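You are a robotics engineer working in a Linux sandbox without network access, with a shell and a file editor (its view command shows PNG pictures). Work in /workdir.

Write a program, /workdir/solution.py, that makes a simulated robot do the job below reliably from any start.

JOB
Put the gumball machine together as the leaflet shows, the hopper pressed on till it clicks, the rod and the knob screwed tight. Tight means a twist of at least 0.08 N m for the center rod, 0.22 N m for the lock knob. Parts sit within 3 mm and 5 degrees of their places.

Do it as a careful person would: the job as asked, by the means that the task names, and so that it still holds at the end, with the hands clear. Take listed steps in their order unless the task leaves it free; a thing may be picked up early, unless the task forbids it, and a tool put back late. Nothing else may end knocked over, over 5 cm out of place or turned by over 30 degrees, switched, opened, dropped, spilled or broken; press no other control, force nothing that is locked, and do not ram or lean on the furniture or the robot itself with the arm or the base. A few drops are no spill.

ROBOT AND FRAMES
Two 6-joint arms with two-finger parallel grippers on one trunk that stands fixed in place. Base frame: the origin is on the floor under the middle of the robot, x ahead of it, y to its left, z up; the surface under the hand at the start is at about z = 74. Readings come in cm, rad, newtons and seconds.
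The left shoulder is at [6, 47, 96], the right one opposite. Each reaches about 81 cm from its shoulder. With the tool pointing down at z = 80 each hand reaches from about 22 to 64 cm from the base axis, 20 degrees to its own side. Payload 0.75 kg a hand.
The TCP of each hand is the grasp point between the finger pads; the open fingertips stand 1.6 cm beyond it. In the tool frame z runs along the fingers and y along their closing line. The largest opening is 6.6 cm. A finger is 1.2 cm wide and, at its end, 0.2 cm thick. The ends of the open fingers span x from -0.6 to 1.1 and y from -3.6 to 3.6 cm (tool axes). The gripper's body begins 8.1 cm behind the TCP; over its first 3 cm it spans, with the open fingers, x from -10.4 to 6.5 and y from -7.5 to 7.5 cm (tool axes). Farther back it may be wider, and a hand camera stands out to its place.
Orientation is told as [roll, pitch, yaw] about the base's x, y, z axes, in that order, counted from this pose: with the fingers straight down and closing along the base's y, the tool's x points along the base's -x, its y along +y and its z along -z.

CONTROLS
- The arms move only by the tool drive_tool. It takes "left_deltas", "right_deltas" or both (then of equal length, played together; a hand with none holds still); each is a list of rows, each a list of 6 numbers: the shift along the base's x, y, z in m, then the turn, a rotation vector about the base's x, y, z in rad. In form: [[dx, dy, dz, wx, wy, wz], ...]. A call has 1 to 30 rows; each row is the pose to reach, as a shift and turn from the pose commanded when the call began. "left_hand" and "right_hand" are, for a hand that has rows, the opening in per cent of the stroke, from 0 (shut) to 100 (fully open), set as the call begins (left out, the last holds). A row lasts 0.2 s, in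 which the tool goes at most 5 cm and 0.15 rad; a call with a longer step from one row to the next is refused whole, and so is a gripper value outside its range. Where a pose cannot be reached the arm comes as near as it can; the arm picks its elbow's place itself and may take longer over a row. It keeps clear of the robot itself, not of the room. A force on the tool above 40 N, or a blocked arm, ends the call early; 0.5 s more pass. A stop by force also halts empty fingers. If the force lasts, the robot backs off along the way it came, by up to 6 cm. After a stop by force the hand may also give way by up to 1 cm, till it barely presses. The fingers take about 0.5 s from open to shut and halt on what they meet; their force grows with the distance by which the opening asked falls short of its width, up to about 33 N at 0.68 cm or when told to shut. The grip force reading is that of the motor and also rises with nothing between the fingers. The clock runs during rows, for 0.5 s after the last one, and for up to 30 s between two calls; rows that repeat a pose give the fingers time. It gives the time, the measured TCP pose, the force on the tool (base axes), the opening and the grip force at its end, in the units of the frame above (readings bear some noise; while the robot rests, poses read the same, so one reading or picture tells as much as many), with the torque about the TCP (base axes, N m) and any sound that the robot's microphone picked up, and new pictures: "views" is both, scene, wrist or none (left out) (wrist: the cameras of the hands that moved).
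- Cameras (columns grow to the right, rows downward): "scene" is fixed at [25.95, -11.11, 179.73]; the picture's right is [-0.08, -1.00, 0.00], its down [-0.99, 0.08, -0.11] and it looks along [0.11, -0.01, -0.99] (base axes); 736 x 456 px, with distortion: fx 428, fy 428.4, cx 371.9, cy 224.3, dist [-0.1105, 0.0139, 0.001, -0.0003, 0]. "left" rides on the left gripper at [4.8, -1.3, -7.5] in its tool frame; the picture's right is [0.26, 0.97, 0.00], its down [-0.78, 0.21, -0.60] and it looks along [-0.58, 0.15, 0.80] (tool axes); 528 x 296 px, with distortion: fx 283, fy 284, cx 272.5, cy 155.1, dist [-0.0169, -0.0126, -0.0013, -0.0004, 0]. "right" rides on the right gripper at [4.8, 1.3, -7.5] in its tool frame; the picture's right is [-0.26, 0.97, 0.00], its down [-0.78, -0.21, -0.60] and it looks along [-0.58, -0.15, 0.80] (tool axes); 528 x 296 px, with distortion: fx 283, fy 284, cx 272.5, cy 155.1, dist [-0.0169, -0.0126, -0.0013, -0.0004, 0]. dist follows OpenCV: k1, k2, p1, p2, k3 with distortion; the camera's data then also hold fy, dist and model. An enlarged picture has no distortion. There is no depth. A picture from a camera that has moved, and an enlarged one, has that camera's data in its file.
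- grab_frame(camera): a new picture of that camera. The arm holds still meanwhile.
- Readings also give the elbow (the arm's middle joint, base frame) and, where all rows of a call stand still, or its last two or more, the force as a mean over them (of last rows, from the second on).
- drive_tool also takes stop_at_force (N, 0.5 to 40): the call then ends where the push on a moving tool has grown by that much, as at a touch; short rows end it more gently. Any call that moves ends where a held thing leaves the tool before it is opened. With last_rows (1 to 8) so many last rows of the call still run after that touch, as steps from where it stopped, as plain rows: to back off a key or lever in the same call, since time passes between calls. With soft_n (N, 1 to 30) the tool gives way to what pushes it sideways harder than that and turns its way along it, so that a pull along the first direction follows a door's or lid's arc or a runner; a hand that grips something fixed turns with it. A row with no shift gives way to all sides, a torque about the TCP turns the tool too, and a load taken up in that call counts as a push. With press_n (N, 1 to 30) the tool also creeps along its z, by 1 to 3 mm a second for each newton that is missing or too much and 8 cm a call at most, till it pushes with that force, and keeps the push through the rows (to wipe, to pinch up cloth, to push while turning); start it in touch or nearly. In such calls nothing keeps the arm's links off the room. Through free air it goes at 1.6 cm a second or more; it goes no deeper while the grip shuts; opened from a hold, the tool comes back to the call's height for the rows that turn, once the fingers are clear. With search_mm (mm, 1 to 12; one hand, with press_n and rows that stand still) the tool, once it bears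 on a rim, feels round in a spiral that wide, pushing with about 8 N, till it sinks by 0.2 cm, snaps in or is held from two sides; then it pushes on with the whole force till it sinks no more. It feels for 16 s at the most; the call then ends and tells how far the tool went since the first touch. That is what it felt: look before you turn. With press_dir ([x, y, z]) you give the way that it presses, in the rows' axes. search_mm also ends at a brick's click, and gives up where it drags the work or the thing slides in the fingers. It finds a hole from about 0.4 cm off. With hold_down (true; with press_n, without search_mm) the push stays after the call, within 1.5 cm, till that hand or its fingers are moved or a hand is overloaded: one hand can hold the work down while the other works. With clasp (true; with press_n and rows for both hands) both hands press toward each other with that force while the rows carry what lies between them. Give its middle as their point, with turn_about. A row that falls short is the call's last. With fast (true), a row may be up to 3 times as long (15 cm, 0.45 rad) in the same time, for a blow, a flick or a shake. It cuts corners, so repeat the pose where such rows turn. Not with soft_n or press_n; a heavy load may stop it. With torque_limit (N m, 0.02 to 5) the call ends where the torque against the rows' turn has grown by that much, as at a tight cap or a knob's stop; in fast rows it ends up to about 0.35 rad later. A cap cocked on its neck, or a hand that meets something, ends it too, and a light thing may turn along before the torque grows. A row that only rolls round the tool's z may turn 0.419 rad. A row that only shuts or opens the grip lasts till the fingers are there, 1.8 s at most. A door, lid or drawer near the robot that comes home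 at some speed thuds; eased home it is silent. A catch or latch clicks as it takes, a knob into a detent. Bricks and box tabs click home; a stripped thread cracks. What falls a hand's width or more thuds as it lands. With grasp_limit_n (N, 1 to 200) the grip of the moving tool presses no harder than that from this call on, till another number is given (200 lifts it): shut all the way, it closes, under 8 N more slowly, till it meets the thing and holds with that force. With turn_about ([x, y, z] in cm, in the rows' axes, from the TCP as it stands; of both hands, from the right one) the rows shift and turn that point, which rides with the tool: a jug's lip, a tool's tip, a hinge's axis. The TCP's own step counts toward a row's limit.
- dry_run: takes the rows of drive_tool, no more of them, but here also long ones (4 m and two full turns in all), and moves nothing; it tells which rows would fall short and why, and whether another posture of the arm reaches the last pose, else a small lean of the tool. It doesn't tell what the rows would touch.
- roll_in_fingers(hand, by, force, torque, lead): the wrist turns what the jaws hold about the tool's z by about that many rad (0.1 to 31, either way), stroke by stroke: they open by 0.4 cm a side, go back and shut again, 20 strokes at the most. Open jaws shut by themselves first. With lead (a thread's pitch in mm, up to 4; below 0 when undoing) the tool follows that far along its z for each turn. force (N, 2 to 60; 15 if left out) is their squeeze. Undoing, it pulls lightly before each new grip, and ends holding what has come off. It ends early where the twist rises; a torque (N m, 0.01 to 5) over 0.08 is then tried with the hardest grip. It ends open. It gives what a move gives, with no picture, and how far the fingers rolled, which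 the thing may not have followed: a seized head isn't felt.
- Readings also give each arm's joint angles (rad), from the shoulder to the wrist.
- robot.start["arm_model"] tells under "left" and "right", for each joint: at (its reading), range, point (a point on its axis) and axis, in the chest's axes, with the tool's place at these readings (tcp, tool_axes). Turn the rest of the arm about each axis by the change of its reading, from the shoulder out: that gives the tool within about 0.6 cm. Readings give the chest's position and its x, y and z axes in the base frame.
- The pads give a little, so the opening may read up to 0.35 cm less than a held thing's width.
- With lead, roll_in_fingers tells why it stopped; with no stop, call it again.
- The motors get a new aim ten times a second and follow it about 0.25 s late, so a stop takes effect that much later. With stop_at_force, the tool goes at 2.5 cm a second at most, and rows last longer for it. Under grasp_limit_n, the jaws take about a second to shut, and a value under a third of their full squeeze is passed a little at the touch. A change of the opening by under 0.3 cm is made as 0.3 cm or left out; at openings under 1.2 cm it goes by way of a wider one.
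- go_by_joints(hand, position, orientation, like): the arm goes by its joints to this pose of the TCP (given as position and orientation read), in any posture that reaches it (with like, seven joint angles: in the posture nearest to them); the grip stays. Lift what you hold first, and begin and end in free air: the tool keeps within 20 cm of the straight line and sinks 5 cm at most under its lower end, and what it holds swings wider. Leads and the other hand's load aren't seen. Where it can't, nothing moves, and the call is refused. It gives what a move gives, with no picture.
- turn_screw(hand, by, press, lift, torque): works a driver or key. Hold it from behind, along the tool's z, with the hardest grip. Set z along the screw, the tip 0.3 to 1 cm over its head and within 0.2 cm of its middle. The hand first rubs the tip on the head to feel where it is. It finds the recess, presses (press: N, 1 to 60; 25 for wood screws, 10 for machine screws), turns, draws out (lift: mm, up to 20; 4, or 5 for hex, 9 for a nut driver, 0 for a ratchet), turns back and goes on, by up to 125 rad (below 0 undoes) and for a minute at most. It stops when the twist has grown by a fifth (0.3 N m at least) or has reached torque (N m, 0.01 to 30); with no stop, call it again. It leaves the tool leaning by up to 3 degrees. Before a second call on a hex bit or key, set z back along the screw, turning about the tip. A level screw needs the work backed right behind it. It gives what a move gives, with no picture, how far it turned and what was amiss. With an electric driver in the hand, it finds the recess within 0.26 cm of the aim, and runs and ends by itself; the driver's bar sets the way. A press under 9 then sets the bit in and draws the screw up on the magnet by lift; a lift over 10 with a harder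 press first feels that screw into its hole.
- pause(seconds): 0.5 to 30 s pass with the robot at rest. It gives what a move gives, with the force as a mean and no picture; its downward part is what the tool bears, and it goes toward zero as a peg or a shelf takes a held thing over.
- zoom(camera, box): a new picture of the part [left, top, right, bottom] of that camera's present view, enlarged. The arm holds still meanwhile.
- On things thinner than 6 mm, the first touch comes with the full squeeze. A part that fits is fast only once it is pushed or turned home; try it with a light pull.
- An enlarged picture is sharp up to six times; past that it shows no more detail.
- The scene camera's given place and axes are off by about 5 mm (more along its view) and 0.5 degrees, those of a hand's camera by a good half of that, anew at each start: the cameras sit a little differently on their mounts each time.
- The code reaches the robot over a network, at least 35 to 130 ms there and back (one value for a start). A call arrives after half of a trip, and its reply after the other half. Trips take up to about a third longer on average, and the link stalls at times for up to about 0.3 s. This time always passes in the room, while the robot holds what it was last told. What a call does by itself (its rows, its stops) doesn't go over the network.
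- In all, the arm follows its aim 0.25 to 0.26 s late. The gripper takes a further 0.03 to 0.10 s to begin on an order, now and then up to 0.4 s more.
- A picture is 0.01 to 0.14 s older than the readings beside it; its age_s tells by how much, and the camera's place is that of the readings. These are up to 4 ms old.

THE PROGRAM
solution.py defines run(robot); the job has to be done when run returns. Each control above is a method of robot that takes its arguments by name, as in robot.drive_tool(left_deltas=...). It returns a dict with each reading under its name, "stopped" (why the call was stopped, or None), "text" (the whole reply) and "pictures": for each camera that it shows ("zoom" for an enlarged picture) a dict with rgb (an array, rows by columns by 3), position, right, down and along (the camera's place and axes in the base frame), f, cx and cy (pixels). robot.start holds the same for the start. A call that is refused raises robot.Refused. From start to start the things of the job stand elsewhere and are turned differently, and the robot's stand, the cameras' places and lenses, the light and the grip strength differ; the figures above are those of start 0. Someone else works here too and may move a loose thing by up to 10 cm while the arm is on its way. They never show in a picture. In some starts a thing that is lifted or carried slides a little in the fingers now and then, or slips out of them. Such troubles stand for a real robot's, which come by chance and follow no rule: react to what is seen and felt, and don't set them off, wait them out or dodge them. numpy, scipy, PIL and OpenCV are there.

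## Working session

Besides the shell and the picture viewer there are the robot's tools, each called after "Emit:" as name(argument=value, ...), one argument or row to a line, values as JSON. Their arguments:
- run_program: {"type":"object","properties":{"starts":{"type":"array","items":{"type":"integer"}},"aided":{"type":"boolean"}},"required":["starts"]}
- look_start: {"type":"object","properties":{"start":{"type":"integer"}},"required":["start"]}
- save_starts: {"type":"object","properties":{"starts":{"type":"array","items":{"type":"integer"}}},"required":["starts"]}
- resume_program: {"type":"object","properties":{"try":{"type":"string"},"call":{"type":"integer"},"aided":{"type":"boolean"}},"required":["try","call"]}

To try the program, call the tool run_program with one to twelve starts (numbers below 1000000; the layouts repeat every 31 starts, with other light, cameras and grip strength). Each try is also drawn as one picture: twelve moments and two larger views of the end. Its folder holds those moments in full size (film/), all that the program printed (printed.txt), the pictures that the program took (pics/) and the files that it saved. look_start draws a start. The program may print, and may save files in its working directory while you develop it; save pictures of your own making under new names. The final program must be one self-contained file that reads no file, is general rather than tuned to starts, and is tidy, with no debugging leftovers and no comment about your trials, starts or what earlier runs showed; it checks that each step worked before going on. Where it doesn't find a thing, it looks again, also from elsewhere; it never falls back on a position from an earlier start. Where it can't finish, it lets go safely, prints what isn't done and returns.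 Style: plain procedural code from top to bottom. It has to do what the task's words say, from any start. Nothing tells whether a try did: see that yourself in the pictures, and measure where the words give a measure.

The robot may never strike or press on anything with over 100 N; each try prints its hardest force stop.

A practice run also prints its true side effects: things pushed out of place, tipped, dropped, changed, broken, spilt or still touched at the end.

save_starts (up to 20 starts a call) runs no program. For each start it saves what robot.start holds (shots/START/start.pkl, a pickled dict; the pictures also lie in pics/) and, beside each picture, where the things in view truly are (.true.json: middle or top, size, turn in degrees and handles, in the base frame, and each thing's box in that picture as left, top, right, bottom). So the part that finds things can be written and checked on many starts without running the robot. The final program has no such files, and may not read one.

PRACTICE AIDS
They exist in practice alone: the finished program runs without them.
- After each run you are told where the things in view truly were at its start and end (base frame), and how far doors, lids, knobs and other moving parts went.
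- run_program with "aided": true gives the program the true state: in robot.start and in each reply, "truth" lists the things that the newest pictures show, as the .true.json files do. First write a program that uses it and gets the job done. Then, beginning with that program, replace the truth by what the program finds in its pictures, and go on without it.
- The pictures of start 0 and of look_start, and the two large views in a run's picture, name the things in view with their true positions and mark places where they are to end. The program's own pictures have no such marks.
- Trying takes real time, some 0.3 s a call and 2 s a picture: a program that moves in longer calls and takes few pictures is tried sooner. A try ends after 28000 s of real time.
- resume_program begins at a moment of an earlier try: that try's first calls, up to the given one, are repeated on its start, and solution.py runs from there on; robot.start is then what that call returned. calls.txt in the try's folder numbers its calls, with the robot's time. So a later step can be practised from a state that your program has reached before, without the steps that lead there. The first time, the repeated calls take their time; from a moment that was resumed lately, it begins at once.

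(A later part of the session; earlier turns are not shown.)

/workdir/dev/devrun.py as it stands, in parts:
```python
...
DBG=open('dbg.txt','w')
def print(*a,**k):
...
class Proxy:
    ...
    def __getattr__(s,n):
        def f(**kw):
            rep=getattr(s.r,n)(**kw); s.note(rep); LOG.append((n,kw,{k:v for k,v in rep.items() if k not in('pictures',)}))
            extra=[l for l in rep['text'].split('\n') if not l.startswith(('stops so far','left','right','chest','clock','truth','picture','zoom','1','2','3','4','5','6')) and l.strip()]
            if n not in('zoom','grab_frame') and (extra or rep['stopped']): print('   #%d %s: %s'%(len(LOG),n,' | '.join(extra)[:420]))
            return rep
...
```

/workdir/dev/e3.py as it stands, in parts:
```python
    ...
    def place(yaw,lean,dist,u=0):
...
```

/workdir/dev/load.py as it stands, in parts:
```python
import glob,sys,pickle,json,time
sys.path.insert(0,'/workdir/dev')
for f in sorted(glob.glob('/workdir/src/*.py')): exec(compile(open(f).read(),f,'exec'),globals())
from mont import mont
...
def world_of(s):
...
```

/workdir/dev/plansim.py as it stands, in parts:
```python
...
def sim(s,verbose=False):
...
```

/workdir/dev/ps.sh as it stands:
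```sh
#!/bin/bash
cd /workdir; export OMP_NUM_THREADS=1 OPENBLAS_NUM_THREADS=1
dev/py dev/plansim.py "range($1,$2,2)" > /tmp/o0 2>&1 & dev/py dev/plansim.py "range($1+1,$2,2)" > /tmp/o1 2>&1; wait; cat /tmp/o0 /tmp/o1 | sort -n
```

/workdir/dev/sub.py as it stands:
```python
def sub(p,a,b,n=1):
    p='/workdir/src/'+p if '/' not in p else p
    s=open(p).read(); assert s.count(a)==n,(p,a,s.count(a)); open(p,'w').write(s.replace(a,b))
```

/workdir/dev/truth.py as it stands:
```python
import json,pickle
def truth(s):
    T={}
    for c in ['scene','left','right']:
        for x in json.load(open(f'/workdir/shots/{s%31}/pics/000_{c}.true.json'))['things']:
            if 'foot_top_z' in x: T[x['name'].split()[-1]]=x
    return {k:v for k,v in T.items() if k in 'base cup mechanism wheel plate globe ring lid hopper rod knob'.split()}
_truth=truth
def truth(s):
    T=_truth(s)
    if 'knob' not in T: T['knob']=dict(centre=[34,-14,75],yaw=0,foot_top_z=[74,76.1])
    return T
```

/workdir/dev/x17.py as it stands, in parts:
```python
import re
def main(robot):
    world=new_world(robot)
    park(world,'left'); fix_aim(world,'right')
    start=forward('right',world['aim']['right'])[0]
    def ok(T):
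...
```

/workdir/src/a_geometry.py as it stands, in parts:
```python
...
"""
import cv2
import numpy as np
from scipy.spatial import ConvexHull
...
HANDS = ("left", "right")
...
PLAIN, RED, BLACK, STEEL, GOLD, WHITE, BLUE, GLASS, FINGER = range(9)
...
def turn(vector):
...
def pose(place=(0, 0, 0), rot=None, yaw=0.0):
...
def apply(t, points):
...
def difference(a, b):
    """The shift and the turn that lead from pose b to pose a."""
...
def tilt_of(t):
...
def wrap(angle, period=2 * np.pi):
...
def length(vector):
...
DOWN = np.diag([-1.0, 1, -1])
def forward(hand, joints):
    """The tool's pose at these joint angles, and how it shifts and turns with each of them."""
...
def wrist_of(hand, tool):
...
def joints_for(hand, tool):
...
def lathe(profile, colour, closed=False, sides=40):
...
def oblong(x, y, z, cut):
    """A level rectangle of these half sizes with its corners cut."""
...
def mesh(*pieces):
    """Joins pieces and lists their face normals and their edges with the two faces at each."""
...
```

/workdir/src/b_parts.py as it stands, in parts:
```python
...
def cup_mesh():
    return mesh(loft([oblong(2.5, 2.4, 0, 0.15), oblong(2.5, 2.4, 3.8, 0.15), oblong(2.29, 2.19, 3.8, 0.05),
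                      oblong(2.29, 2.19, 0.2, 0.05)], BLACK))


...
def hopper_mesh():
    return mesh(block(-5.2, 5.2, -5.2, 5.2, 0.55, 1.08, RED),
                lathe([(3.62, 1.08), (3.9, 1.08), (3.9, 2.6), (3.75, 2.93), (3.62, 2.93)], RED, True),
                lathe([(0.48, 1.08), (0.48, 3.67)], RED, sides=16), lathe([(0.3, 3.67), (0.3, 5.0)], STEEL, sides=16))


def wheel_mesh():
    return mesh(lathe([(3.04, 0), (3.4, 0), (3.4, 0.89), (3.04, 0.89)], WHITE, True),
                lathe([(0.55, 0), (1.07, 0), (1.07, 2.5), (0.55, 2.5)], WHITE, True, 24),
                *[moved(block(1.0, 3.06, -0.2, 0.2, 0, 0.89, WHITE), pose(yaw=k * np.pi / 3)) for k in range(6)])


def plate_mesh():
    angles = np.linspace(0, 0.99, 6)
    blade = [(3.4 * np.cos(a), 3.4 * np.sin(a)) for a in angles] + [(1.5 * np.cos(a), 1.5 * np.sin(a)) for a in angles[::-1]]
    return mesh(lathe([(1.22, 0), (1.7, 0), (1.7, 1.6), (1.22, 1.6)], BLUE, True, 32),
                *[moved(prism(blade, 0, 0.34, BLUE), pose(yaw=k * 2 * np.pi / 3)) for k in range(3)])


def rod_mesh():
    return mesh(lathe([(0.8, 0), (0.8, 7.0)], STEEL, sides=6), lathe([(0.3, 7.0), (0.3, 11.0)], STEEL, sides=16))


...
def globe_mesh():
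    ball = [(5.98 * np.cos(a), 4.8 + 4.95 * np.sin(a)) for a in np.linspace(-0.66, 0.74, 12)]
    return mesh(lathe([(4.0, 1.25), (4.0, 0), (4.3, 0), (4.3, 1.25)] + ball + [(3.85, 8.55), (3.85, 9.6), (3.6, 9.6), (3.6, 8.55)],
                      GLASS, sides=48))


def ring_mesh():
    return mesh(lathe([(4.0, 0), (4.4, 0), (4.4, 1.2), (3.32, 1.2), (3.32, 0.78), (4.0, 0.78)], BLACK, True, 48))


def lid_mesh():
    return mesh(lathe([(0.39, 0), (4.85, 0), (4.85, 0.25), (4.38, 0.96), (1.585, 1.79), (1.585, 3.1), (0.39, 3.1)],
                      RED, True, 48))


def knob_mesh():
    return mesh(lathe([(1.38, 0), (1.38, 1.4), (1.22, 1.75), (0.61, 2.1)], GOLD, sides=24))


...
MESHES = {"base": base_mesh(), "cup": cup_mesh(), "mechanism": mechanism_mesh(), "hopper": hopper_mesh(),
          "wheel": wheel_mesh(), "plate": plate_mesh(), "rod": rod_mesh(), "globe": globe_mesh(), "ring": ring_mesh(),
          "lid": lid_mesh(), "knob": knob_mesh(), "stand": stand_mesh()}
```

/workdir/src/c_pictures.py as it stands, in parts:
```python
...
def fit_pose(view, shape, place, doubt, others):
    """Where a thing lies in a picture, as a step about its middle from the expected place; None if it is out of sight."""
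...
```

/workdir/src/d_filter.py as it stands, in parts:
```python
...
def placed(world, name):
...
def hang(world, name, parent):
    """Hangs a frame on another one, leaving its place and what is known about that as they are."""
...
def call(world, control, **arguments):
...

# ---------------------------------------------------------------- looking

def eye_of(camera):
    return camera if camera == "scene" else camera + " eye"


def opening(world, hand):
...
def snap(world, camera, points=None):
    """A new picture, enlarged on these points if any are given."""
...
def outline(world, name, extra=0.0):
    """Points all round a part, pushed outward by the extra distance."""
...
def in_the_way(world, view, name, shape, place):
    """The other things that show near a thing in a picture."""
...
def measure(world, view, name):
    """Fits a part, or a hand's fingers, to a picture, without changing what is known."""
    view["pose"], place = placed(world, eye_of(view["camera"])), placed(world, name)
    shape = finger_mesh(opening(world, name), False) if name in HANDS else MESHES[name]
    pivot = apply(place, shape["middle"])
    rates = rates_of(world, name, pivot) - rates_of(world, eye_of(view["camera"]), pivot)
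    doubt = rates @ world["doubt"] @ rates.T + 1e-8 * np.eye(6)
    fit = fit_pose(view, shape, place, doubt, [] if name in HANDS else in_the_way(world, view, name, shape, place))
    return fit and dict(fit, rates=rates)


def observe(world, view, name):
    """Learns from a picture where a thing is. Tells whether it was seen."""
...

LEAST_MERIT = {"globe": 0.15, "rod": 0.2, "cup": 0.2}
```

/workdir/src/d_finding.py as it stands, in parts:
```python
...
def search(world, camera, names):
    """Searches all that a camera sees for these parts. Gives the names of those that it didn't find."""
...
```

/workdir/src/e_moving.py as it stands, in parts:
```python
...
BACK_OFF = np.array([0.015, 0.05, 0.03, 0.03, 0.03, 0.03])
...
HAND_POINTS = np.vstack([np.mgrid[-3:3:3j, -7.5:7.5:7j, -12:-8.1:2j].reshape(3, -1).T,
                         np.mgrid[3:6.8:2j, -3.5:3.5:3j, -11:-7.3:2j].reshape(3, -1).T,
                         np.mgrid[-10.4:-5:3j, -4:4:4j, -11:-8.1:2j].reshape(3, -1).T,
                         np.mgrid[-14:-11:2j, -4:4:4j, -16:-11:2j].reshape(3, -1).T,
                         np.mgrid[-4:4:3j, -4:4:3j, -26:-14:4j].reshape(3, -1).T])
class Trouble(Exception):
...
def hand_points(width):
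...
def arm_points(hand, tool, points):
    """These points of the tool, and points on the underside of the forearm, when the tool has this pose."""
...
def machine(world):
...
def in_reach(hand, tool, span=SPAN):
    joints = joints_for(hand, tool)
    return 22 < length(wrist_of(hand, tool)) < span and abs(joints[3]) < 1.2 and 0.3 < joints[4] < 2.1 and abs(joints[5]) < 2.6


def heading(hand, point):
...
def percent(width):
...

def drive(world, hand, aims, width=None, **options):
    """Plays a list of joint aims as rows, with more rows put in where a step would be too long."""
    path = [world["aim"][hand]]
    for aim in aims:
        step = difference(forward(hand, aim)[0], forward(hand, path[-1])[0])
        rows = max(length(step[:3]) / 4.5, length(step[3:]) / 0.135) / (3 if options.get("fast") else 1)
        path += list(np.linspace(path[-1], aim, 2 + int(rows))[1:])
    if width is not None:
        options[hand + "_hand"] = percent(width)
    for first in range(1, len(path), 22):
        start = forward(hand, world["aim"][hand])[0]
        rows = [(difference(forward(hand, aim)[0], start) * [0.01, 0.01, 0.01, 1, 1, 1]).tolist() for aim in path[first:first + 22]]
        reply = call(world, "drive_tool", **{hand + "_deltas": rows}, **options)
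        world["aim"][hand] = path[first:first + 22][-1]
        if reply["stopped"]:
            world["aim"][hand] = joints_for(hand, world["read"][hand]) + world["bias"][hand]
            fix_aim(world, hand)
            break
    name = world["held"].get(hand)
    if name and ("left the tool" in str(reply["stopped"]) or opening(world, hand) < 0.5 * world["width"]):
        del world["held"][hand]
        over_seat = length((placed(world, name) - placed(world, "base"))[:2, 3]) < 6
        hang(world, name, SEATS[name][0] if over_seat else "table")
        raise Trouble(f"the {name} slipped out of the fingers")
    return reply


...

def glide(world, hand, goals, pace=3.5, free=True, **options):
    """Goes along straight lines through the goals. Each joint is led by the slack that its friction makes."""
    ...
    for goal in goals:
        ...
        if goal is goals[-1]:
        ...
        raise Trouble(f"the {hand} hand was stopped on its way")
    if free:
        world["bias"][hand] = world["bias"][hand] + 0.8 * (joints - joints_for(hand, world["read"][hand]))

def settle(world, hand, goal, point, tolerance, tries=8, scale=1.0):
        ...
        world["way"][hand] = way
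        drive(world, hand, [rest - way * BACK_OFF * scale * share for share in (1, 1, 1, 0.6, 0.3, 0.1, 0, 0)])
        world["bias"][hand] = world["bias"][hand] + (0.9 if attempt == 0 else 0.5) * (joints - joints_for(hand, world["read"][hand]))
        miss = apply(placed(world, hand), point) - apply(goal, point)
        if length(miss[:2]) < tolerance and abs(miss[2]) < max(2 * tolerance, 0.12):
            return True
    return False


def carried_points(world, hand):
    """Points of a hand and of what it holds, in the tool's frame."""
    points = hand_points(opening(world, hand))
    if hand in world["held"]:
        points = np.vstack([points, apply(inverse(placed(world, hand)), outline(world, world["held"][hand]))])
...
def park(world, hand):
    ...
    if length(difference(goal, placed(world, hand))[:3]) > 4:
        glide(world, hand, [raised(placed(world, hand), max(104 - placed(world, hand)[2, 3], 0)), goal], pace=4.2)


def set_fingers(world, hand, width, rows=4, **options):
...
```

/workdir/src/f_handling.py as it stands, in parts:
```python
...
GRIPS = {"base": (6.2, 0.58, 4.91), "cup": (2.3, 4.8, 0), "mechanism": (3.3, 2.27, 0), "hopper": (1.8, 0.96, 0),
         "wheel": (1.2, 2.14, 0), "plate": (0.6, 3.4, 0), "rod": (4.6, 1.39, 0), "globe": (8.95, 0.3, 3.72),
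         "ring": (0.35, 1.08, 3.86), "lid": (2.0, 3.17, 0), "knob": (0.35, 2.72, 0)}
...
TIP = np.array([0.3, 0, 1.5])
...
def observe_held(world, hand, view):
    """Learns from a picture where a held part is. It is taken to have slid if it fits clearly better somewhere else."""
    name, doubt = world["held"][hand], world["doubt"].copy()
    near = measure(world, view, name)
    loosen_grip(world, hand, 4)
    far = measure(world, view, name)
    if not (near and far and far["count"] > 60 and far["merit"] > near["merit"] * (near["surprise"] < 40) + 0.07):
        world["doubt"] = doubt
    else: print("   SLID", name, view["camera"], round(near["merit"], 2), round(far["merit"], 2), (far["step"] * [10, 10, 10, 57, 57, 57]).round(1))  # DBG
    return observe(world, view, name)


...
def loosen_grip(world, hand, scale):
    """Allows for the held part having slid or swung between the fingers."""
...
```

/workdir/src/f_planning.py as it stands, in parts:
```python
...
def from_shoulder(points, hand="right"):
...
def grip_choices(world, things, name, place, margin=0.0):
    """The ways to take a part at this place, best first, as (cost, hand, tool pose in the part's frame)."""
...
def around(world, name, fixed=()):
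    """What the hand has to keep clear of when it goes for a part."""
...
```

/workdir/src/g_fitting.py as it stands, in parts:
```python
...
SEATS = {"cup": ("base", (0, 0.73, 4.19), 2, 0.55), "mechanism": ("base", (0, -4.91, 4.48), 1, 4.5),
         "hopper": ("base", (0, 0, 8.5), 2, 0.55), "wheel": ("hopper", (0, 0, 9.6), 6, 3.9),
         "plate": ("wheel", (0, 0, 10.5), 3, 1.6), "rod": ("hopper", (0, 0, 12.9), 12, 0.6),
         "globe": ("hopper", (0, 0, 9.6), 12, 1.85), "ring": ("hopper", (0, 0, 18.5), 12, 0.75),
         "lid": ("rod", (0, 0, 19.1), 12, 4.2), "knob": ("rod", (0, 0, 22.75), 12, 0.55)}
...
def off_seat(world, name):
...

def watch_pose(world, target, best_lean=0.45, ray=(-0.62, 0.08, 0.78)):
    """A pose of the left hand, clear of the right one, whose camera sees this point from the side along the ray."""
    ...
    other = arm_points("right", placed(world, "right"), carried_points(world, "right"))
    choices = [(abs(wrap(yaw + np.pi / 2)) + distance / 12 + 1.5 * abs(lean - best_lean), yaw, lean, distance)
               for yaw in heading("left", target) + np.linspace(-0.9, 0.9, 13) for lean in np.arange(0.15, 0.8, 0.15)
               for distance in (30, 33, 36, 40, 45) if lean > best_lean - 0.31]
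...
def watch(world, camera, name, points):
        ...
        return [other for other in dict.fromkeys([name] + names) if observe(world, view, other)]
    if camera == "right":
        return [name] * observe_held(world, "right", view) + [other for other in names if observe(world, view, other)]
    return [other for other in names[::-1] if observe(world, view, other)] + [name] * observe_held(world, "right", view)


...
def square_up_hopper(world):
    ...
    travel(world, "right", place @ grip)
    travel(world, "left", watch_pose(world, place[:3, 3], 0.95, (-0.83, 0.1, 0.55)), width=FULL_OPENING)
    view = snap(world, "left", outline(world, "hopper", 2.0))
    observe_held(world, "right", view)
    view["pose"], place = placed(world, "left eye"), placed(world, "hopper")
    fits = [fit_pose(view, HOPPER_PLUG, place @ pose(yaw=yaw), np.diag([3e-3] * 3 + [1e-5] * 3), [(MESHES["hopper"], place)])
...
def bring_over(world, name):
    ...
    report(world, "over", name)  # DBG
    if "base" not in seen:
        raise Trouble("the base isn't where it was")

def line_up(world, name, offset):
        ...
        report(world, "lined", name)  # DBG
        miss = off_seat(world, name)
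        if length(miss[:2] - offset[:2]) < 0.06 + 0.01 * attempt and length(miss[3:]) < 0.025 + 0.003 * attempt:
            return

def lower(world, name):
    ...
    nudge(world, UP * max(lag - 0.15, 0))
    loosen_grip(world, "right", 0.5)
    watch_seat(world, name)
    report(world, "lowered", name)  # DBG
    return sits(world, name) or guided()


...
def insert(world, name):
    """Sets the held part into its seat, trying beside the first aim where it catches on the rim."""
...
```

```bash
cd /workdir; cp -r src /tmp/src_045; cat > /tmp/e.py <<'E'
import sys; sys.path.insert(0,'/workdir/dev')
from sub import sub
f='b_parts.py'
sub(f,"""oblong(2.5, 2.4, 0, 0.15), oblong(2.5, 2.4, 3.8, 0.15), oblong(2.29, 2.19, 3.8, 0.05),
                      oblong(2.29, 2.19, 0.2, 0.05)""","""oblong(2.5, 2.39, 0, 0.18), oblong(2.5, 2.39, 3.76, 0.18), oblong(2.28, 2.17, 3.76, 0.05),
                      oblong(2.28, 2.17, 0.2, 0.05)""")
sub(f,"[(3.62, 1.08), (3.9, 1.08), (3.9, 2.6), (3.75, 2.93), (3.62, 2.93)]","[(3.64, 1.08), (3.9, 1.08), (3.9, 2.68), (3.64, 2.95)]")
sub(f,"lathe([(0.48, 1.08), (0.48, 3.67)], RED, sides=16), lathe([(0.3, 3.67), (0.3, 5.0)], STEEL, sides=16)","lathe([(0.48, 1.08), (0.48, 3.35)], RED, sides=16), lathe([(0.3, 3.35), (0.3, 4.9)], STEEL, sides=16)")
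sub(f,"(3.4, 0.89), (3.04, 0.89)","(3.4, 0.87), (3.04, 0.87)")
sub(f,"[(0.55, 0), (1.07, 0), (1.07, 2.5), (0.55, 2.5)]","[(0.55, 0), (1.05, 0), (1.05, 2.48), (0.55, 2.48)]")
sub(f,"-0.2, 0.2, 0, 0.89, WHITE","-0.2, 0.2, 0, 0.87, WHITE")
sub(f,"np.linspace(0, 0.99, 6)","np.linspace(0, 0.97, 6)")
sub(f,"(1.7, 1.6), (1.22, 1.6)","(1.7, 1.58), (1.22, 1.58)")
sub(f,"[(0.3, 7.0), (0.3, 11.0)]","[(0.285, 7.0), (0.285, 11.0)]")
sub(f,"""    ball = [(5.98 * np.cos(a), 4.8 + 4.95 * np.sin(a)) for a in np.linspace(-0.66, 0.74, 12)]
    return mesh(lathe([(4.0, 1.25), (4.0, 0), (4.3, 0), (4.3, 1.25)] + ball + [(3.85, 8.55), (3.85, 9.6), (3.6, 9.6), (3.6, 8.55)],
                      GLASS, sides=48))""","""    ball = [(5.95 * np.cos(a), 4.8 + 5.29 * np.sin(a)) for a in np.linspace(-0.74, 0.83, 12)]
    foot, neck = [(4.03, 1.1), (4.03, 0), (4.33, 0), (4.33, 1.1)], [(3.94, 8.75), (3.94, 9.6), (3.6, 9.6), (3.6, 8.75)]
    return mesh(lathe(foot + ball + neck, GLASS, sides=48))""")
sub(f,"(3.32, 1.2), (3.32, 0.78)","(3.35, 1.2), (3.35, 0.78)")
sub(f,"[(0.39, 0), (4.85, 0), (4.85, 0.25), (4.38, 0.96), (1.585, 1.79), (1.585, 3.1), (0.39, 3.1)]","[(0.4, 0), (4.85, 0), (4.85, 0.64), (4.38, 1.16), (1.6, 1.85), (1.6, 3.1), (0.4, 3.1)]")
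sub(f,"[(1.38, 0), (1.38, 1.4), (1.22, 1.75), (0.61, 2.1)]","[(1.38, 0), (1.38, 1.5), (1.19, 1.81), (0.65, 2.1)]")
sub('f_handling.py','"globe": (8.95, 0.3, 3.72)','"globe": (8.95, 0.3, 3.77)')

# depth nuisance
sub('d_filter.py','''    """Fits a part, or a hand's fingers, to a picture, without changing what is known."""''','''    """Fits a part, or a hand's fingers, to a picture, without changing what is known.

    The models' sizes are a little off, so how large a part looks says only so much about its distance.
    """''')
sub('d_filter.py','''    doubt = rates @ world["doubt"] @ rates.T + 1e-8 * np.eye(6)
    fit = fit_pose(view, shape, place, doubt, [] if name in HANDS else in_the_way(world, view, name, shape, place))
    return fit and dict(fit, rates=rates)
''','''    depth = np.r_[pivot - view["pose"][:3, 3], 0, 0, 0] * SIZE_ERROR / shape["radius"] * (name not in HANDS)
    doubt = rates @ world["doubt"] @ rates.T + np.outer(depth, depth) + 1e-8 * np.eye(6)
    fit = fit_pose(view, shape, place, doubt, [] if name in HANDS else in_the_way(world, view, name, shape, place))
    if fit:
        kept = np.eye(6) - np.outer(fit["told"] @ depth, depth) / (1 + depth @ fit["told"] @ depth)
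        fit.update(rates=rates, told=kept @ fit["told"], pull=kept @ fit["pull"])
    return fit
''')
sub('d_filter.py','''

LEAST_MERIT = {"globe": 0.15, "rod": 0.2, "cup": 0.2}
''','')
sub('d_filter.py','''# ---------------------------------------------------------------- looking
''','''# ---------------------------------------------------------------- looking

LEAST_MERIT = {"globe": 0.15, "rod": 0.2, "cup": 0.2}
SIZE_ERROR = 0.05

''')

# slide check
sub('f_handling.py','''    """Learns from a picture where a held part is. It is taken to have slid if it fits clearly better somewhere else."""
    name, doubt = world["held"][hand], world["doubt"].copy()
    near = measure(world, view, name)
    loosen_grip(world, hand, 4)
    far = measure(world, view, name)
    if not (near and far and far["count"] > 60 and far["merit"] > near["merit"] * (near["surprise"] < 40) + 0.07):
        world["doubt"] = doubt
    else: print("   SLID", name, view["camera"], round(near["merit"], 2), round(far["merit"], 2), (far["step"] * [10, 10, 10, 57, 57, 57]).round(1))  # DBG
    return observe(world, view, name)
''','''    """Learns from a hand's own picture how it holds its part. That has slid if it fits clearly better somewhere else."""
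    name, doubt = world["held"][hand], world["doubt"].copy()
    near = measure(world, view, name)
    loosen_grip(world, hand, 4)
    far = measure(world, view, name)
    if not (near and far and far["count"] > max(60, 0.8 * near["count"])
            and far["merit"] > near["merit"] * (near["surprise"] < 40) + (0.1 if name == "globe" else 0.07)):
        world["doubt"] = doubt
    else: print("   SLID", name, view["camera"], round(near["merit"], 2), round(far["merit"], 2), (far["step"] * [10, 10, 10, 57, 57, 57]).round(1))  # DBG
    return observe(world, view, name)
''')
sub('g_fitting.py','''    if camera == "right":
        return [name] * observe_held(world, "right", view) + [other for other in names if observe(world, view, other)]
    return [other for other in names[::-1] if observe(world, view, other)] + [name] * observe_held(world, "right", view)
''','''    if camera == "right":
        return [name] * observe_held(world, "right", view) + [other for other in names if observe(world, view, other)]
    return [other for other in names[::-1] + [name] if observe(world, view, other)]
''')
sub('g_fitting.py','''    view = snap(world, "left", outline(world, "hopper", 2.0))
    observe_held(world, "right", view)
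''','''    loosen_grip(world, "right", 0.5)
    observe_held(world, "right", snap(world, "right", outline(world, "hopper", 1.5)))
    view = snap(world, "left", outline(world, "hopper", 2.0))
    observe(world, view, "hopper")
''')
sub('g_fitting.py','''    if "base" not in seen:
        raise Trouble("the base isn't where it was")''','''    if not set(seen) & set(machine(world)):
        raise Trouble("the machine isn't where it was")''')
sub('g_fitting.py','''    miss = off_seat(world, name)
    return length(miss[:2]) < 0.3 and miss[2] < max(0.3, min(0.3 * SEATS[name][3], 0.45)) and length(miss[3:5]) < 0.07''','''    miss = off_seat(world, name)
    return (length(miss[:2]) < 0.3 and miss[2] < np.clip(0.3 * SEATS[name][3], 0.3, 0.45)
            and length(miss[3:5]) < max(0.07, 0.25 / MESHES[name]["radius"]))''')

# reach
f='e_moving.py'
sub(f,'''    joints = joints_for(hand, tool)
    return 22 < length(wrist_of(hand, tool)) < span and abs(joints[3]) < 1.2 and 0.3 < joints[4] < 2.1 and abs(joints[5]) < 2.6
''','''    """Tells whether the joints allow this pose, and whether the hand stays clear of the robot's own stand in it."""
    joints, axis = joints_for(hand, tool), tool[:3, 3] - np.outer([0, 8, 14], tool[:3, 2])
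    return (22 < length(wrist_of(hand, tool)) < span and joints[1] < 1.19 and abs(joints[3]) < 1.2 and 0.3 < joints[4] < 2.1
            and abs(joints[5]) < 2.6 and ((axis[:, 0] > [21, 25.6, 22.5]) | (axis[:, 2] > [87, 93, 88])).all())
''')
a=open('/workdir/src/'+f).read(); i=a.index('def drive('); j=a.index('def glide(')
a=a[:i]+'''def fine_path(hand, aims, scale):
    """These joint aims, without the first, and with more put in where a step would be too long for one row."""
    path = []
    for before, after in zip(aims, aims[1:]):
        step = difference(forward(hand, after)[0], forward(hand, before)[0])
        path += list(np.linspace(before, after, 2 + int(max(length(step[:3]) / 4.5, length(step[3:]) / 0.135) / scale))[1:])
    return path


def drive(world, hand, aims, width=None, **options):
    """Plays a list of joint aims as rows, passing over those that the arm can't quite reach."""
    if width is not None:
        options[hand + "_hand"] = percent(width)
    for _ in range(14):
        aims, start = fine_path(hand, [world["aim"][hand]] + aims, 3 if options.get("fast") else 1), forward(hand, world["aim"][hand])[0]
        rows = [(difference(forward(hand, aim)[0], start) * [0.01, 0.01, 0.01, 1, 1, 1]).tolist() for aim in aims[:22]]
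        reply = call(world, "drive_tool", **{hand + "_deltas": rows}, **options)
        short = re.search(r"out of reach.*?row (\\d+)", reply["text"])
        done = int(short[1]) if short else len(rows)
        world["aim"][hand], aims = aims[done - 1], aims[done:]
        if short or reply["stopped"]:
            world["aim"][hand] = joints_for(hand, world["read"][hand]) + world["bias"][hand]
            fix_aim(world, hand)
        check_grip(world, hand, reply)
        if reply["stopped"] or not aims:
            return dict(reply, short=bool(short))
    raise Trouble(f"the {hand} hand can't reach where it should")


def check_grip(world, hand, reply):
    name = world["held"].get(hand)
    if name and ("left the tool" in str(reply["stopped"]) or opening(world, hand) < 0.5 * world["width"]):
        del world["held"][hand]
        over_seat = length((placed(world, name) - placed(world, "base"))[:2, 3]) < 6
        hang(world, name, SEATS[name][0] if over_seat else "table")
        raise Trouble(f"the {name} slipped out of the fingers")


def fix_aim(world, hand):
    """Has the robot command exactly the pose that this program takes for the commanded one, if it can."""
    aim = forward(hand, world["aim"][hand])[0]
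    with suppress(world["robot"].Refused):
        call(world, "go_by_joints", hand=hand, position=aim[:3, 3].tolist(),
             orientation=Rotation.from_matrix(aim[:3, :3] @ DOWN).as_euler("xyz").tolist())


'''+a[j:]
open('/workdir/src/'+f,'w').write(a)
sub('a_geometry.py','import cv2\n','import re\nfrom contextlib import suppress\n\nimport cv2\n')
sub(f,'    if free:\n','    if free and not reply["short"]:\n')
sub(f,'''        drive(world, hand, [rest - way * BACK_OFF * scale * share for share in (1, 1, 1, 0.6, 0.3, 0.1, 0, 0)])
''','''        if drive(world, hand, [rest - way * BACK_OFF * scale * share for share in (1, 1, 1, 0.6, 0.3, 0.1, 0, 0)])["short"]:
            break
''')
sub(f,'''            return True
    return False


def carried''','''            break


def carried''')
sub(f,'''goal], pace=4.2)
''','''goal], pace=4.2)
        fix_aim(world, hand)
''')
sub('/workdir/dev/devrun.py',"and l.strip()]","and l.strip() or 'out of reach' in l]")
E
python3 /tmp/e.py; grep -n "settle(" src/*.py | head; cat dev/load.py; cat dev/plansim.py | head -70
```

```text
src/e_moving.py:165:def settle(world, hand, goal, point, tolerance, tries=8, scale=1.0):
src/f_handling.py:75:    settle(world, hand, raised(placed(world, name) @ grip, above), TIP, 0.25, 2)
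src/f_handling.py:78:    settle(world, hand, placed(world, name) @ grip, TIP, 0.08, 4, 0.7)
src/f_handling.py:147:    settle(world, hand, tool_for(world, hand, raised(place, 0.3)), TIP, 0.3, 2)
src/g_fitting.py:112:        settle(world, "right", goal(0.4), world["local"][name][:3, 3], 0.05)
src/h_screwing.py:33:    settle(world, "right", pose(placed(world, name)[:3, 3] - place[:3, 3]) @ tool, TIP * [0, 0, 1], 0.06, 8, 0.7)
import glob,sys,pickle,json,time
sys.path.insert(0,'/workdir/dev')
for f in sorted(glob.glob('/workdir/src/*.py')): exec(compile(open(f).read(),f,'exec'),globals())
from mont import mont
from truth import truth
np.set_printoptions(precision=2,suppress=True,linewidth=200)
def draw(view,shape,place,others,im=None,col=(0,255,0)):
    im=view['rgb'].copy() if im is None else im
    S=edge_samples(view,shape,place,others)
    for u,v in pixels(view,S['points']): im[int(round(v)),int(round(u))]=col
    return im
def drawall(world,view,names):
    view['pose']=placed(world,eye_of(view['camera'])); im=view['rgb'].copy()
    for n in names:
        sh=finger_mesh(opening(world,n),True) if n in HANDS else MESHES[n]; T=placed(world,n)
        draw(view,sh,T,in_the_way(world,view,n,sh,T),im)
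    return im
class _R: pass
def world_of(s):
    r=_R(); r.start=pickle.load(open(f'/workdir/shots/{s}/start.pkl','rb')); w=new_world(r); tr=truth(s)
    for n,x in tr.items(): set_frame(w,n,'table',pose([x['centre'][0],x['centre'][1],x['foot_top_z'][0]-74],yaw=np.radians(x['yaw']-90*(n=='rod'))),[.3,.3,0,0,0,.03])
    x=tr['rod']; set_frame(w,'stand','table',pose([x['centre'][0],x['centre'][1],0]),[.3,.3,0,0,0,.03]); w['back']=x['centre'][0]+11
    return w
def run_dir(r): return glob.glob(f'/workdir/runs/{r}*')[0]
def load_run(r): return pickle.load(open(run_dir(r)+'/log.pkl','rb'))
def obs_view(o):
    v=o['view']; P=v['pose']
    return make_view(dict(rgb=v['rgb'] if 'rgb' in v else cv2.imdecode(v['jpg'],1),f=v['f'],cx=v['centre'][0],cy=v['centre'][1],position=P[:3,3],right=P[:3,0],down=P[:3,1],along=P[:3,2]),v['camera'])
def obs_things(o):
    n=o['name']; sh=finger_mesh(o['width'][n],False) if n in HANDS else MESHES[n]
    oth=[] if n in HANDS else [(MESHES[k],T) for k,T in o['frames'].items() if k in MESHES and k!=n]+[(finger_mesh(o['width'][h],True),o['frames'][h]) for h in HANDS]
    T=o['before']; A=T if o['fit'] is None else twist(o['fit']['step'],apply(T,sh['middle']))@T
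    return sh,T,A,oth
def show(r,idx,cols=3,scale=1,gamma=.8,raw=False,prior=False):
    O=load_run(r)['obs'] if isinstance(r,str) else r; ims=[]
    for i in idx:
        o=O[i]; v=obs_view(o); sh,T,A,oth=obs_things(o); im=(255*(v['rgb']/255)**gamma).astype(np.uint8)
        if prior: draw(v,sh,T,oth,im,(255,0,255))
        if not raw: draw(v,sh,A,oth,im)
        cv2.putText(im,'%d %s %s %s'%(i,v['camera'],o['name'],'' if o['fit'] is None else '%.2f'%o['fit']['merit']),(2,12),0,.45,(255,255,0))
        ims.append(cv2.resize(im,(528,int(im.shape[0]*528/im.shape[1])),interpolation=cv2.INTER_AREA) if im.shape[1]>528 else im)
    mont(ims,'/tmp/a.png',cols,scale)
from load import *
import load,builtins
REL={'hopper':(-24,6,10,45,67),'lid':(-27,-13,-26,-3,70),'cup':(-29,5,-8,43,68),'mechanism':(-29,4,8,42,67),'ring':(-30,-4,-15,36,70),'knob':(-30,9,-5,33,69),'plate':(-28,10,8,43,70),'wheel':(-31,8,-6,42,73),'base':(-22,0,1,22,64),'globe':(-11,6,-23,-11,63)}
import os; SEED=int(os.environ.get("SEED",0))
def layout(s):
    w=world_of(s%31)
    if s<31: return w
    rg=np.random.default_rng(s); rod=placed(w,'rod')[:3,3]
    for n in REL: del w['local'][n]
    for n in ['base','globe','hopper','lid','ring','wheel','plate','cup','mechanism','knob']:
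        for k in range(2000):
            a,b,c,d,f=REL[n]; T=pose([rod[0]+rg.uniform(a,b),rod[1]+rg.uniform(c,d),74],yaw=rg.uniform(0,6.3)); F=footprint(n,T)
            if min(from_shoulder(T[:3,3],h) for h in HANDS)<f and F[:,0].min()>max(rod[0]-35,21) and F[:,0].max()<rod[0]+11.5 and min(sideways_gap(t,F).min() for t in obstacles(w))>2: break
        set_frame(w,n,'table',pose(-74*UP)@T,np.zeros(6))
    return w
def sim(s,verbose=False):
    w=layout(s); log=[]; rod=placed(w,'rod')[:3,3]
    mark_out(w,~((GRID[...,1]<rod[1]-32)&(GRID[...,0]<rod[0]-9))&~((GRID[...,1]<rod[1]-28)&(GRID[...,0]>rod[0]-5)))
    load.print=builtins.print if verbose else lambda *a:None
    def pick_(w,name,hand,grip):
        view_pose(w,hand,name,yaw_of(placed(w,name)@grip@pose(rot=DOWN)))
        w['held'][hand]=name; w['g']=(hand[0],round(np.degrees(tilt_of(grip@pose(rot=DOWN)))))
    def put_(w,hand,place):
        n=w['held'].pop(hand); set_frame(w,n,'table',pose(-74*UP)@place,np.zeros(6)); log.append('%s>%s%d'%(n[:2],*w['g']))
    def slide_(w,hand,grip,shift):
        w['local']['base']=pose(shift)@w['local']['base']; log.append('S%s%.0f/%d'%(hand[0],length(shift),np.degrees(tilt_of(grip@pose(rot=DOWN)))))
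    load.pick=pick_; load.put_down=put_; load.slide_base=slide_; load.review=lambda w:None
    rg=np.random.default_rng(s+SEED); last={}
    def jitter():
        c=rg.normal(size=2)*.3
        for n in BODIES:
            if w['parent'][n]=='table':
                d=np.r_[c+rg.normal(size=2)*.12,0]; w['local'][n]=pose(d-last.get(n,0))@w['local'][n]; last[n]=d
    try:
        for name in SEATS:
            jitter()
            prepare(w,name); fetch(w,name); w['held'].clear()
            if w['g'][1]: log.append('%s~%d'%(name[:2],w['g'][1]))
            S=seat_pose(w,name); host=SEATS[name][0]
            w['read']['right']=pose(S[:3,3]+5*UP,DOWN); watch_pose(w,S[:3,3]+UP*SEATS[name][3])
            set_frame(w,name,host,inverse(placed(w,host))@S,np.zeros(6))
    except Trouble as t: log.append('TROUBLE %s: %s'%(name,t))
    return log,w
if __name__=='__main__':
    for s in eval(sys.argv[1]):
        t=time.time(); log,w=sim(s,len(sys.argv)>2); builtins.print(s,' '.join(log),placed(w,'base')[:2,3].round(),'%ds'%(time.time()-t),flush=True)
```

```bash
cd /workdir; cat > /tmp/e.py <<'E'
import sys; sys.path.insert(0,'/workdir/dev')
from sub import sub
f='g_fitting.py'
sub(f,'''def watch_pose(world, target, best_lean=0.45, ray=(-0.62, 0.08, 0.78)):''','''def watch_pose(world, target, best_yaw=-np.pi / 2, best_lean=0.45, ray=(-0.62, 0.08, 0.78)):''')
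sub(f,'''(abs(wrap(yaw + np.pi / 2)) + distance / 12 + 1.5 * abs(lean - best_lean), yaw, lean, distance)
               for yaw in heading("left", target) + np.linspace(-0.9, 0.9, 13) for''','''(1.5 * abs(wrap(yaw - best_yaw)) + distance / 12 + 1.5 * abs(lean - best_lean), yaw, lean, distance)
               for yaw in heading("left", target) + np.linspace(-1.35, 1.35, 19) for''')
sub(f,'watch_pose(world, place[:3, 3], 0.95,','watch_pose(world, place[:3, 3], -np.pi / 2, 0.95,')
E
python3 /tmp/e.py; cat > /tmp/t.py <<'E'
from load import *
w=world_of(1)
for n in list(w['local']):
    if n in MESHES and n!='base': del w['local'][n]
w['back']=75
for x,y in [(30,-5),(36,-8),(42,-12),(45,-18),(50,-24),(53,-30),(34,-25),(44,-30)]:
  out=[]
  for z in (79,84,88,97):
    w['local']['base']=pose([x,y,0]); w['read']['right']=pose([x,y,z+2],turn([0,0,.4])@DOWN)
    o=[]
    for yaw in (-0.5,-2.0):
        try:
            T=watch_pose(w,np.array([x,y,z]),yaw); c=(T@w['mount']['left'])[:3,3]-[x,y,z]
            o.append('%4.0f/%2.0f/%2.0f'%(np.degrees(np.arctan2(-c[1],-c[0])),np.degrees(np.arcsin(c[2]/length(c))),length(c)))
        except Trouble: o.append('none')
    out.append(' '.join(o))
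  print(x,y,' | '.join(out))
E
cp /tmp/t.py dev/t3.py; dev/py dev/t3.py
```

```text
30 -5  -26/26/33 -112/26/36 |  -26/17/30 -112/26/36 |  -26/17/30 -112/26/36 |  -26/17/30 -112/26/36
36 -8  -22/26/33  -99/26/33 |  -22/17/30  -99/26/33 |  -22/17/30  -99/26/33 |  -22/17/30  -99/26/33
42 -12  -28/26/33  -96/26/33 |  -28/17/30  -96/26/33 |  -28/17/30  -96/26/33 |  -28/17/30  -96/26/33
45 -18  -28/26/33  -97/26/33 |  -28/17/30  -97/26/33 |  -28/17/30  -89/17/30 |  -20/17/30  -89/17/30
50 -24  -36/17/30  -88/ 9/30 |  -36/17/30  -88/ 9/30 |  -36/17/30  -88/ 9/30 |  -28/ 9/30  -71/17/30
53 -30  -37/ 9/30  -71/ 9/30 |  -45/ 9/30  -71/ 9/30 |  -45/ 9/30  -71/ 9/30 |  -54/ 9/30  -71/ 9/33
34 -25  -29/26/33  -98/26/33 |  -30/17/30  -98/26/33 |  -30/17/30  -98/26/33 |  -30/ 9/30  -98/ 9/30
44 -30  -42/17/30  -85/17/30 |  -42/17/30  -85/ 9/30 |  -42/17/30  -85/ 9/30 |  -42/ 9/30  -76/ 9/30
```

```bash
cd /workdir; cat > dev/t3.py <<'E'
from load import *
w=world_of(1)
for n in list(w['local']):
    if n in MESHES and n!='base': del w['local'][n]
w['back']=75
P=hand_points(6.6)
for x,y in [(30,-5),(36,-8),(42,-12),(45,-18),(50,-24),(34,-25),(44,-30)]:
  out=[]
  for z in (79,88,97):
   for ry in (-.5,.4,1.3):
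    w['local']['base']=pose([x,y,0]); w['read']['right']=pose([x,y,z+2],turn([0,0,ry])@DOWN)
    A,B=[watch_pose(w,np.array([x,y,z]),yaw) for yaw in (-.5,-1.8)]
    other=arm_points('right',w['read']['right'],P); a,b=joints_for('left',A),joints_for('left',B); d=[]; ok=True
    for s in np.linspace(0,1,11):
        T=pose(A[:3,3]*(1-s)+s*B[:3,3],forward('left',a+s*(b-a))[0][:3,:3]); ok&=in_reach('left',T)
        d.append(np.linalg.norm(arm_points('left',T,P)[:,None]-other,axis=2).min())
    out.append('%.0f,%.0f,%.0f%s'%(d[0],min(d),d[-1],'' if ok else '!'))
  print(x,y,' | '.join(out),A[:3,3],B[:3,3])
E
dev/py dev/t3.py; dev/ps.sh 0 31
```

```text
30 -5 10,1,9 | 9,1,8 | 9,1,8 | 11,0,9 | 9,1,8 | 9,0,8 | 11,1,9 | 9,1,8 | 9,1,8 [ 11.94   4.4  102.45] [ 36.55  20.26 104.21]
36 -8 10,1,9 | 9,1,8 | 10,1,8 | 11,0,9 | 9,1,8 | 9,1,8 | 11,0,9 | 9,1,8 | 9,1,8 [ 17.35   0.17 102.45] [ 40.84  17.64 104.21]
42 -12 10,1,9 | 9,3,9 | 9,3,10 | 10,1,9 | 9,3,9 | 9,2,10 | 11,1,9 | 9,3,9 | 9,2,10 [ 24.28  -1.98 102.45] [ 45.73  16.08 109.75]
45 -18 8,2,9 | 8,3,9 | 8,1,8 | 9,1,9 | 9,2,10 | 9,1,8 | 8,2,11 | 8,1,10 | 8,1,8 [ 26.03 -10.6  102.45] [ 48.79   7.81 104.21]
50 -24 9,5,11 | 9,5,11 | 9,4,10 | 9,6,11 | 9,6,11 | 9,2,10 | 10,7,11 | 10,6,11 | 10,1,10 [ 31.71 -13.79  99.35] [ 49.55   2.87 100.24]
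34 -25 8,2,9 | 8,3,8 | 8,1,8 | 9,1,9 | 9,3,8 | 9,1,8 | 12,3,9 | 11,3,9 | 11,1,8 [ 16.07 -14.17  99.35] [ 38.29   0.74 104.21]
44 -30 10,6,9 | 9,7,9 | 9,2,10 | 9,7,11 | 9,7,11 | 9,2,10 | 12,9,11 | 11,9,11 | 10,4,10 [ 28.76 -15.64  99.35] [ 42.11  -3.19 100.24]
0 Sr3/0 me>l0 ho~19 TROUBLE wheel: the wheel can't be brought within reach [ 40. -14.] 11s
1 wh>r0 Sr13/0 me>l0 ho~19 pl>l0 kn>l28 [ 43. -17.] 21s
2 Sr8/0 cu>r0 me>l0 ho~36 pl>l36 kn>r36 kn~19 [ 46. -16.] 18s
3 Sr7/0 ho~28 TROUBLE wheel: the wheel can't be brought within reach [ 45. -18.] 13s
4 Sr6/0 cu>l0 me>l0 ho~19 wh>l0 pl~28 kn~36 [ 40. -12.] 16s
5 ri>r0 Sl23/18 cu>l0 me>l0 ho>l0 TROUBLE wheel: the wheel can't be brought within reach [ 36. -11.] 18s
6 Sr7/0 me>l0 ho>l0 wh>l10 pl>l10 ro~10 kn~19 [ 41. -14.] 15s
7 Sr8/0 me>l28 ho~19 TROUBLE wheel: the wheel can't be brought within reach [37. -7.] 18s
8 Sr8/0 me>l0 ho~28 wh~43 pl>l10 kn>r19 [ 45. -23.] 15s
9 ri>r0 Sr15/0 cu>r28 me>l0 ho>l0 ho~19 pl~10 ro~10 kn~19 [ 35. -13.] 21s
10 Sr4/0 me>r19 ho~19 pl>l43 pl~19 [ 44. -19.] 13s
11 cu>r19 me>l0 Sl27/35 Sr7/0 ho>l0 pl>l0 ro~28 kn~19 [ 44. -18.] 29s
12 Sr2/0 me>l0 ho>l19 wh~36 pl~19 [ 44. -16.] 18s
13 wh>r0 Sr8/9 cu>l0 me>l0 pl~36 kn~43 [ 45. -16.] 23s
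14 ri>r0 Sr9/0 me>l19 ho~19 wh~19 pl~10 kn~19 [ 42. -18.] 19s
15 kn>r0 Sr21/0 cu>l0 me>l0 ho>l0 wh~50 pl~36 [ 43. -23.] 22s
16 ri>r10 Sr26/18 cu>l28 me>l0 ho>l0 TROUBLE wheel: the wheel can't be brought within reach [ 35. -18.] 15s
17 Sr6/0 cu>l0 me>l0 ho~36 wh~19 pl>l19 kn>l19 [ 38. -15.] 15s
18 Sr10/0 cu>l0 me>l0 ho>l10 ro>r10 wh~43 pl>l28 [ 41. -20.] 18s
19 Sr5/0 me>r0 ho~28 wh>l36 wh~28 pl~28 [ 42. -12.] 11s
20 me>l0 ho~19 wh~36 pl>l19 [ 41. -13.] 10s
21 ri>r0 Sr13/0 cu>l0 me>l0 ho~43 wh~28 pl>l19 ro~10 kn>l36 kn>l28 [ 40. -15.] 16s
22 Sr13/0 cu>l0 me>l0 ho>l0 ho~19 wh~19 pl>l19 [ 40. -14.] 19s
23 ri>r0 Sr12/0 cu>l10 ho~36 wh~43 pl>l0 pl~10 ro~10 kn~28 [ 37. -16.] 19s
24 me>l0 wh~36 pl>l0 ri~43 [ 42. -12.] 8s
25 ri>r10 Sr12/0 cu>r19 ho>l19 wh~10 pl>l28 ro~19 kn>l10 [ 43. -20.] 16s
26 Sr6/0 me>l0 ho~10 pl>l19 [ 30. -16.] 16s
27 ri>r0 Sr8/0 cu>l0 me>l0 ho~28 wh>l0 wh~19 ro~10 kn>l28 [ 42. -12.] 21s
28 ri>r0 Sl18/9 Sr9/0 cu>l0 me>l0 ho~28 wh>l0 pl>l0 kn>r28 [ 39. -14.] 26s
29 kn>r0 Sr23/0 cu>l0 me>l10 ho>l0 wh~19 pl>l28 ro~10 [ 35. -17.] 19s
30 li>r28 kn>r0 Sr31/9 cu>l0 ho>l0 wh>l0 ro>r10 pl~28 li~28 [ 44. -28.] 21s
```

```bash
cd /workdir; cat > dev/t3.py <<'E'
from plansim import *
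for s in (0,3,5,7,16):
    log,w=sim(s); T=placed(w,'wheel'); builtins.print(s,log[-1][:20],T[:2,3],from_shoulder(T[:3,3]).round(1),from_shoulder(T[:3,3],'left').round(1),'base',placed(w,'base')[:2,3])
    for lim in ('free','all'):
        ch=grip_choices(w,[] if lim=='free' else around(w,'wheel'),'wheel',T)
        builtins.print('  ',lim,[(round(c,1),h[0],round(np.degrees(tilt_of(g@pose(rot=DOWN)))),joints_for(h,T@g)[1].round(2)) for c,h,g in ch[:4]])
    for h in HANDS:
        for lean in (0,.17,.33,.48,.62,.75,.88):
            rot=turn([0,0,heading(h,T[:3,3])])@turn([0,-lean,0])@DOWN; tool=pose(T[:3,3]+[0,0,1.2+.4*lean]-rot@TIP,rot)
            if length(wrist_of(h,tool))<61: builtins.print('     ',h,lean,length(wrist_of(h,tool)).__round__(1),joints_for(h,tool)[1].round(3),in_reach(h,tool),apply(tool,HAND_POINTS)[:,2].min().round(1),(tool[:3,3]-np.outer([0,8,14],tool[:3,2]))[:,[0,2]].ravel().round(0))
E
dev/py dev/t3.py
```

```text
0 TROUBLE wheel: the w [64.12  2.83] 76.6 73.0 base [ 40.16 -13.57]
   free []
   all []
      left 0.62 60.8 1.421 False 78.8 [64. 77. 60. 83. 57. 88.]
      left 0.75 58.7 1.206 False 77.5 [63. 77. 59. 83. 56. 87.]
      left 0.88 57.0 1.145 False 76.1 [63. 77. 58. 82. 55. 86.]
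      right 0.88 60.5 1.435 False 76.1 [63. 77. 59. 82. 55. 86.]
3 TROUBLE wheel: the w [64.05 -1.96] 73.5 75.9 base [ 44.61 -17.9 ]
   free []
   all []
      left 0.88 59.9 1.334 False 76.1 [63. 77. 59. 82. 55. 86.]
      right 0.75 59.2 1.239 False 77.5 [63. 77. 59. 83. 56. 87.]
      right 0.88 57.5 1.167 False 76.1 [63. 77. 58. 82. 55. 86.]
5 TROUBLE wheel: the w [63.09  1.79] 75.1 72.8 base [ 36.41 -10.82]
   free [(np.float64(3.1), 'l', 50, np.float64(1.19))]
   all [(np.float64(3.1), 'l', 50, np.float64(1.19))]
      left 0.62 60.6 1.421 False 78.8 [63. 77. 59. 83. 56. 88.]
      left 0.75 58.6 1.194 False 77.5 [62. 77. 58. 83. 55. 87.]
      left 0.88 56.8 1.137 False 76.1 [62. 77. 57. 82. 54. 86.]
      right 0.75 60.8 1.449 False 77.5 [62. 77. 58. 83. 55. 87.]
      right 0.88 59.1 1.262 False 76.1 [62. 77. 58. 82. 54. 86.]
7 TROUBLE wheel: the w [65.32  4.03] 78.2 73.3 base [37.29 -6.93]
   free []
   all []
      left 0.75 59.0 1.223 False 77.5 [65. 77. 60. 83. 57. 87.]
      left 0.88 57.2 1.157 False 76.1 [65. 77. 60. 82. 56. 86.]
16 TROUBLE wheel: the w [61.86 -0.04] 73.0 73.0 base [ 35.29 -18.25]
   free []
   all []
      left 0.62 60.8 1.421 False 78.8 [61. 77. 58. 83. 55. 88.]
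      left 0.75 58.8 1.208 False 77.5 [61. 77. 57. 83. 54. 87.]
      left 0.88 57.0 1.146 False 76.1 [61. 77. 56. 82. 53. 86.]
      right 0.62 60.8 1.421 False 78.8 [61. 77. 58. 83. 55. 88.]
      right 0.75 58.7 1.204 False 77.5 [61. 77. 57. 83. 54. 87.]
      right 0.88 57.0 1.144 False 76.1 [61. 77. 56. 82. 53. 86.]
```

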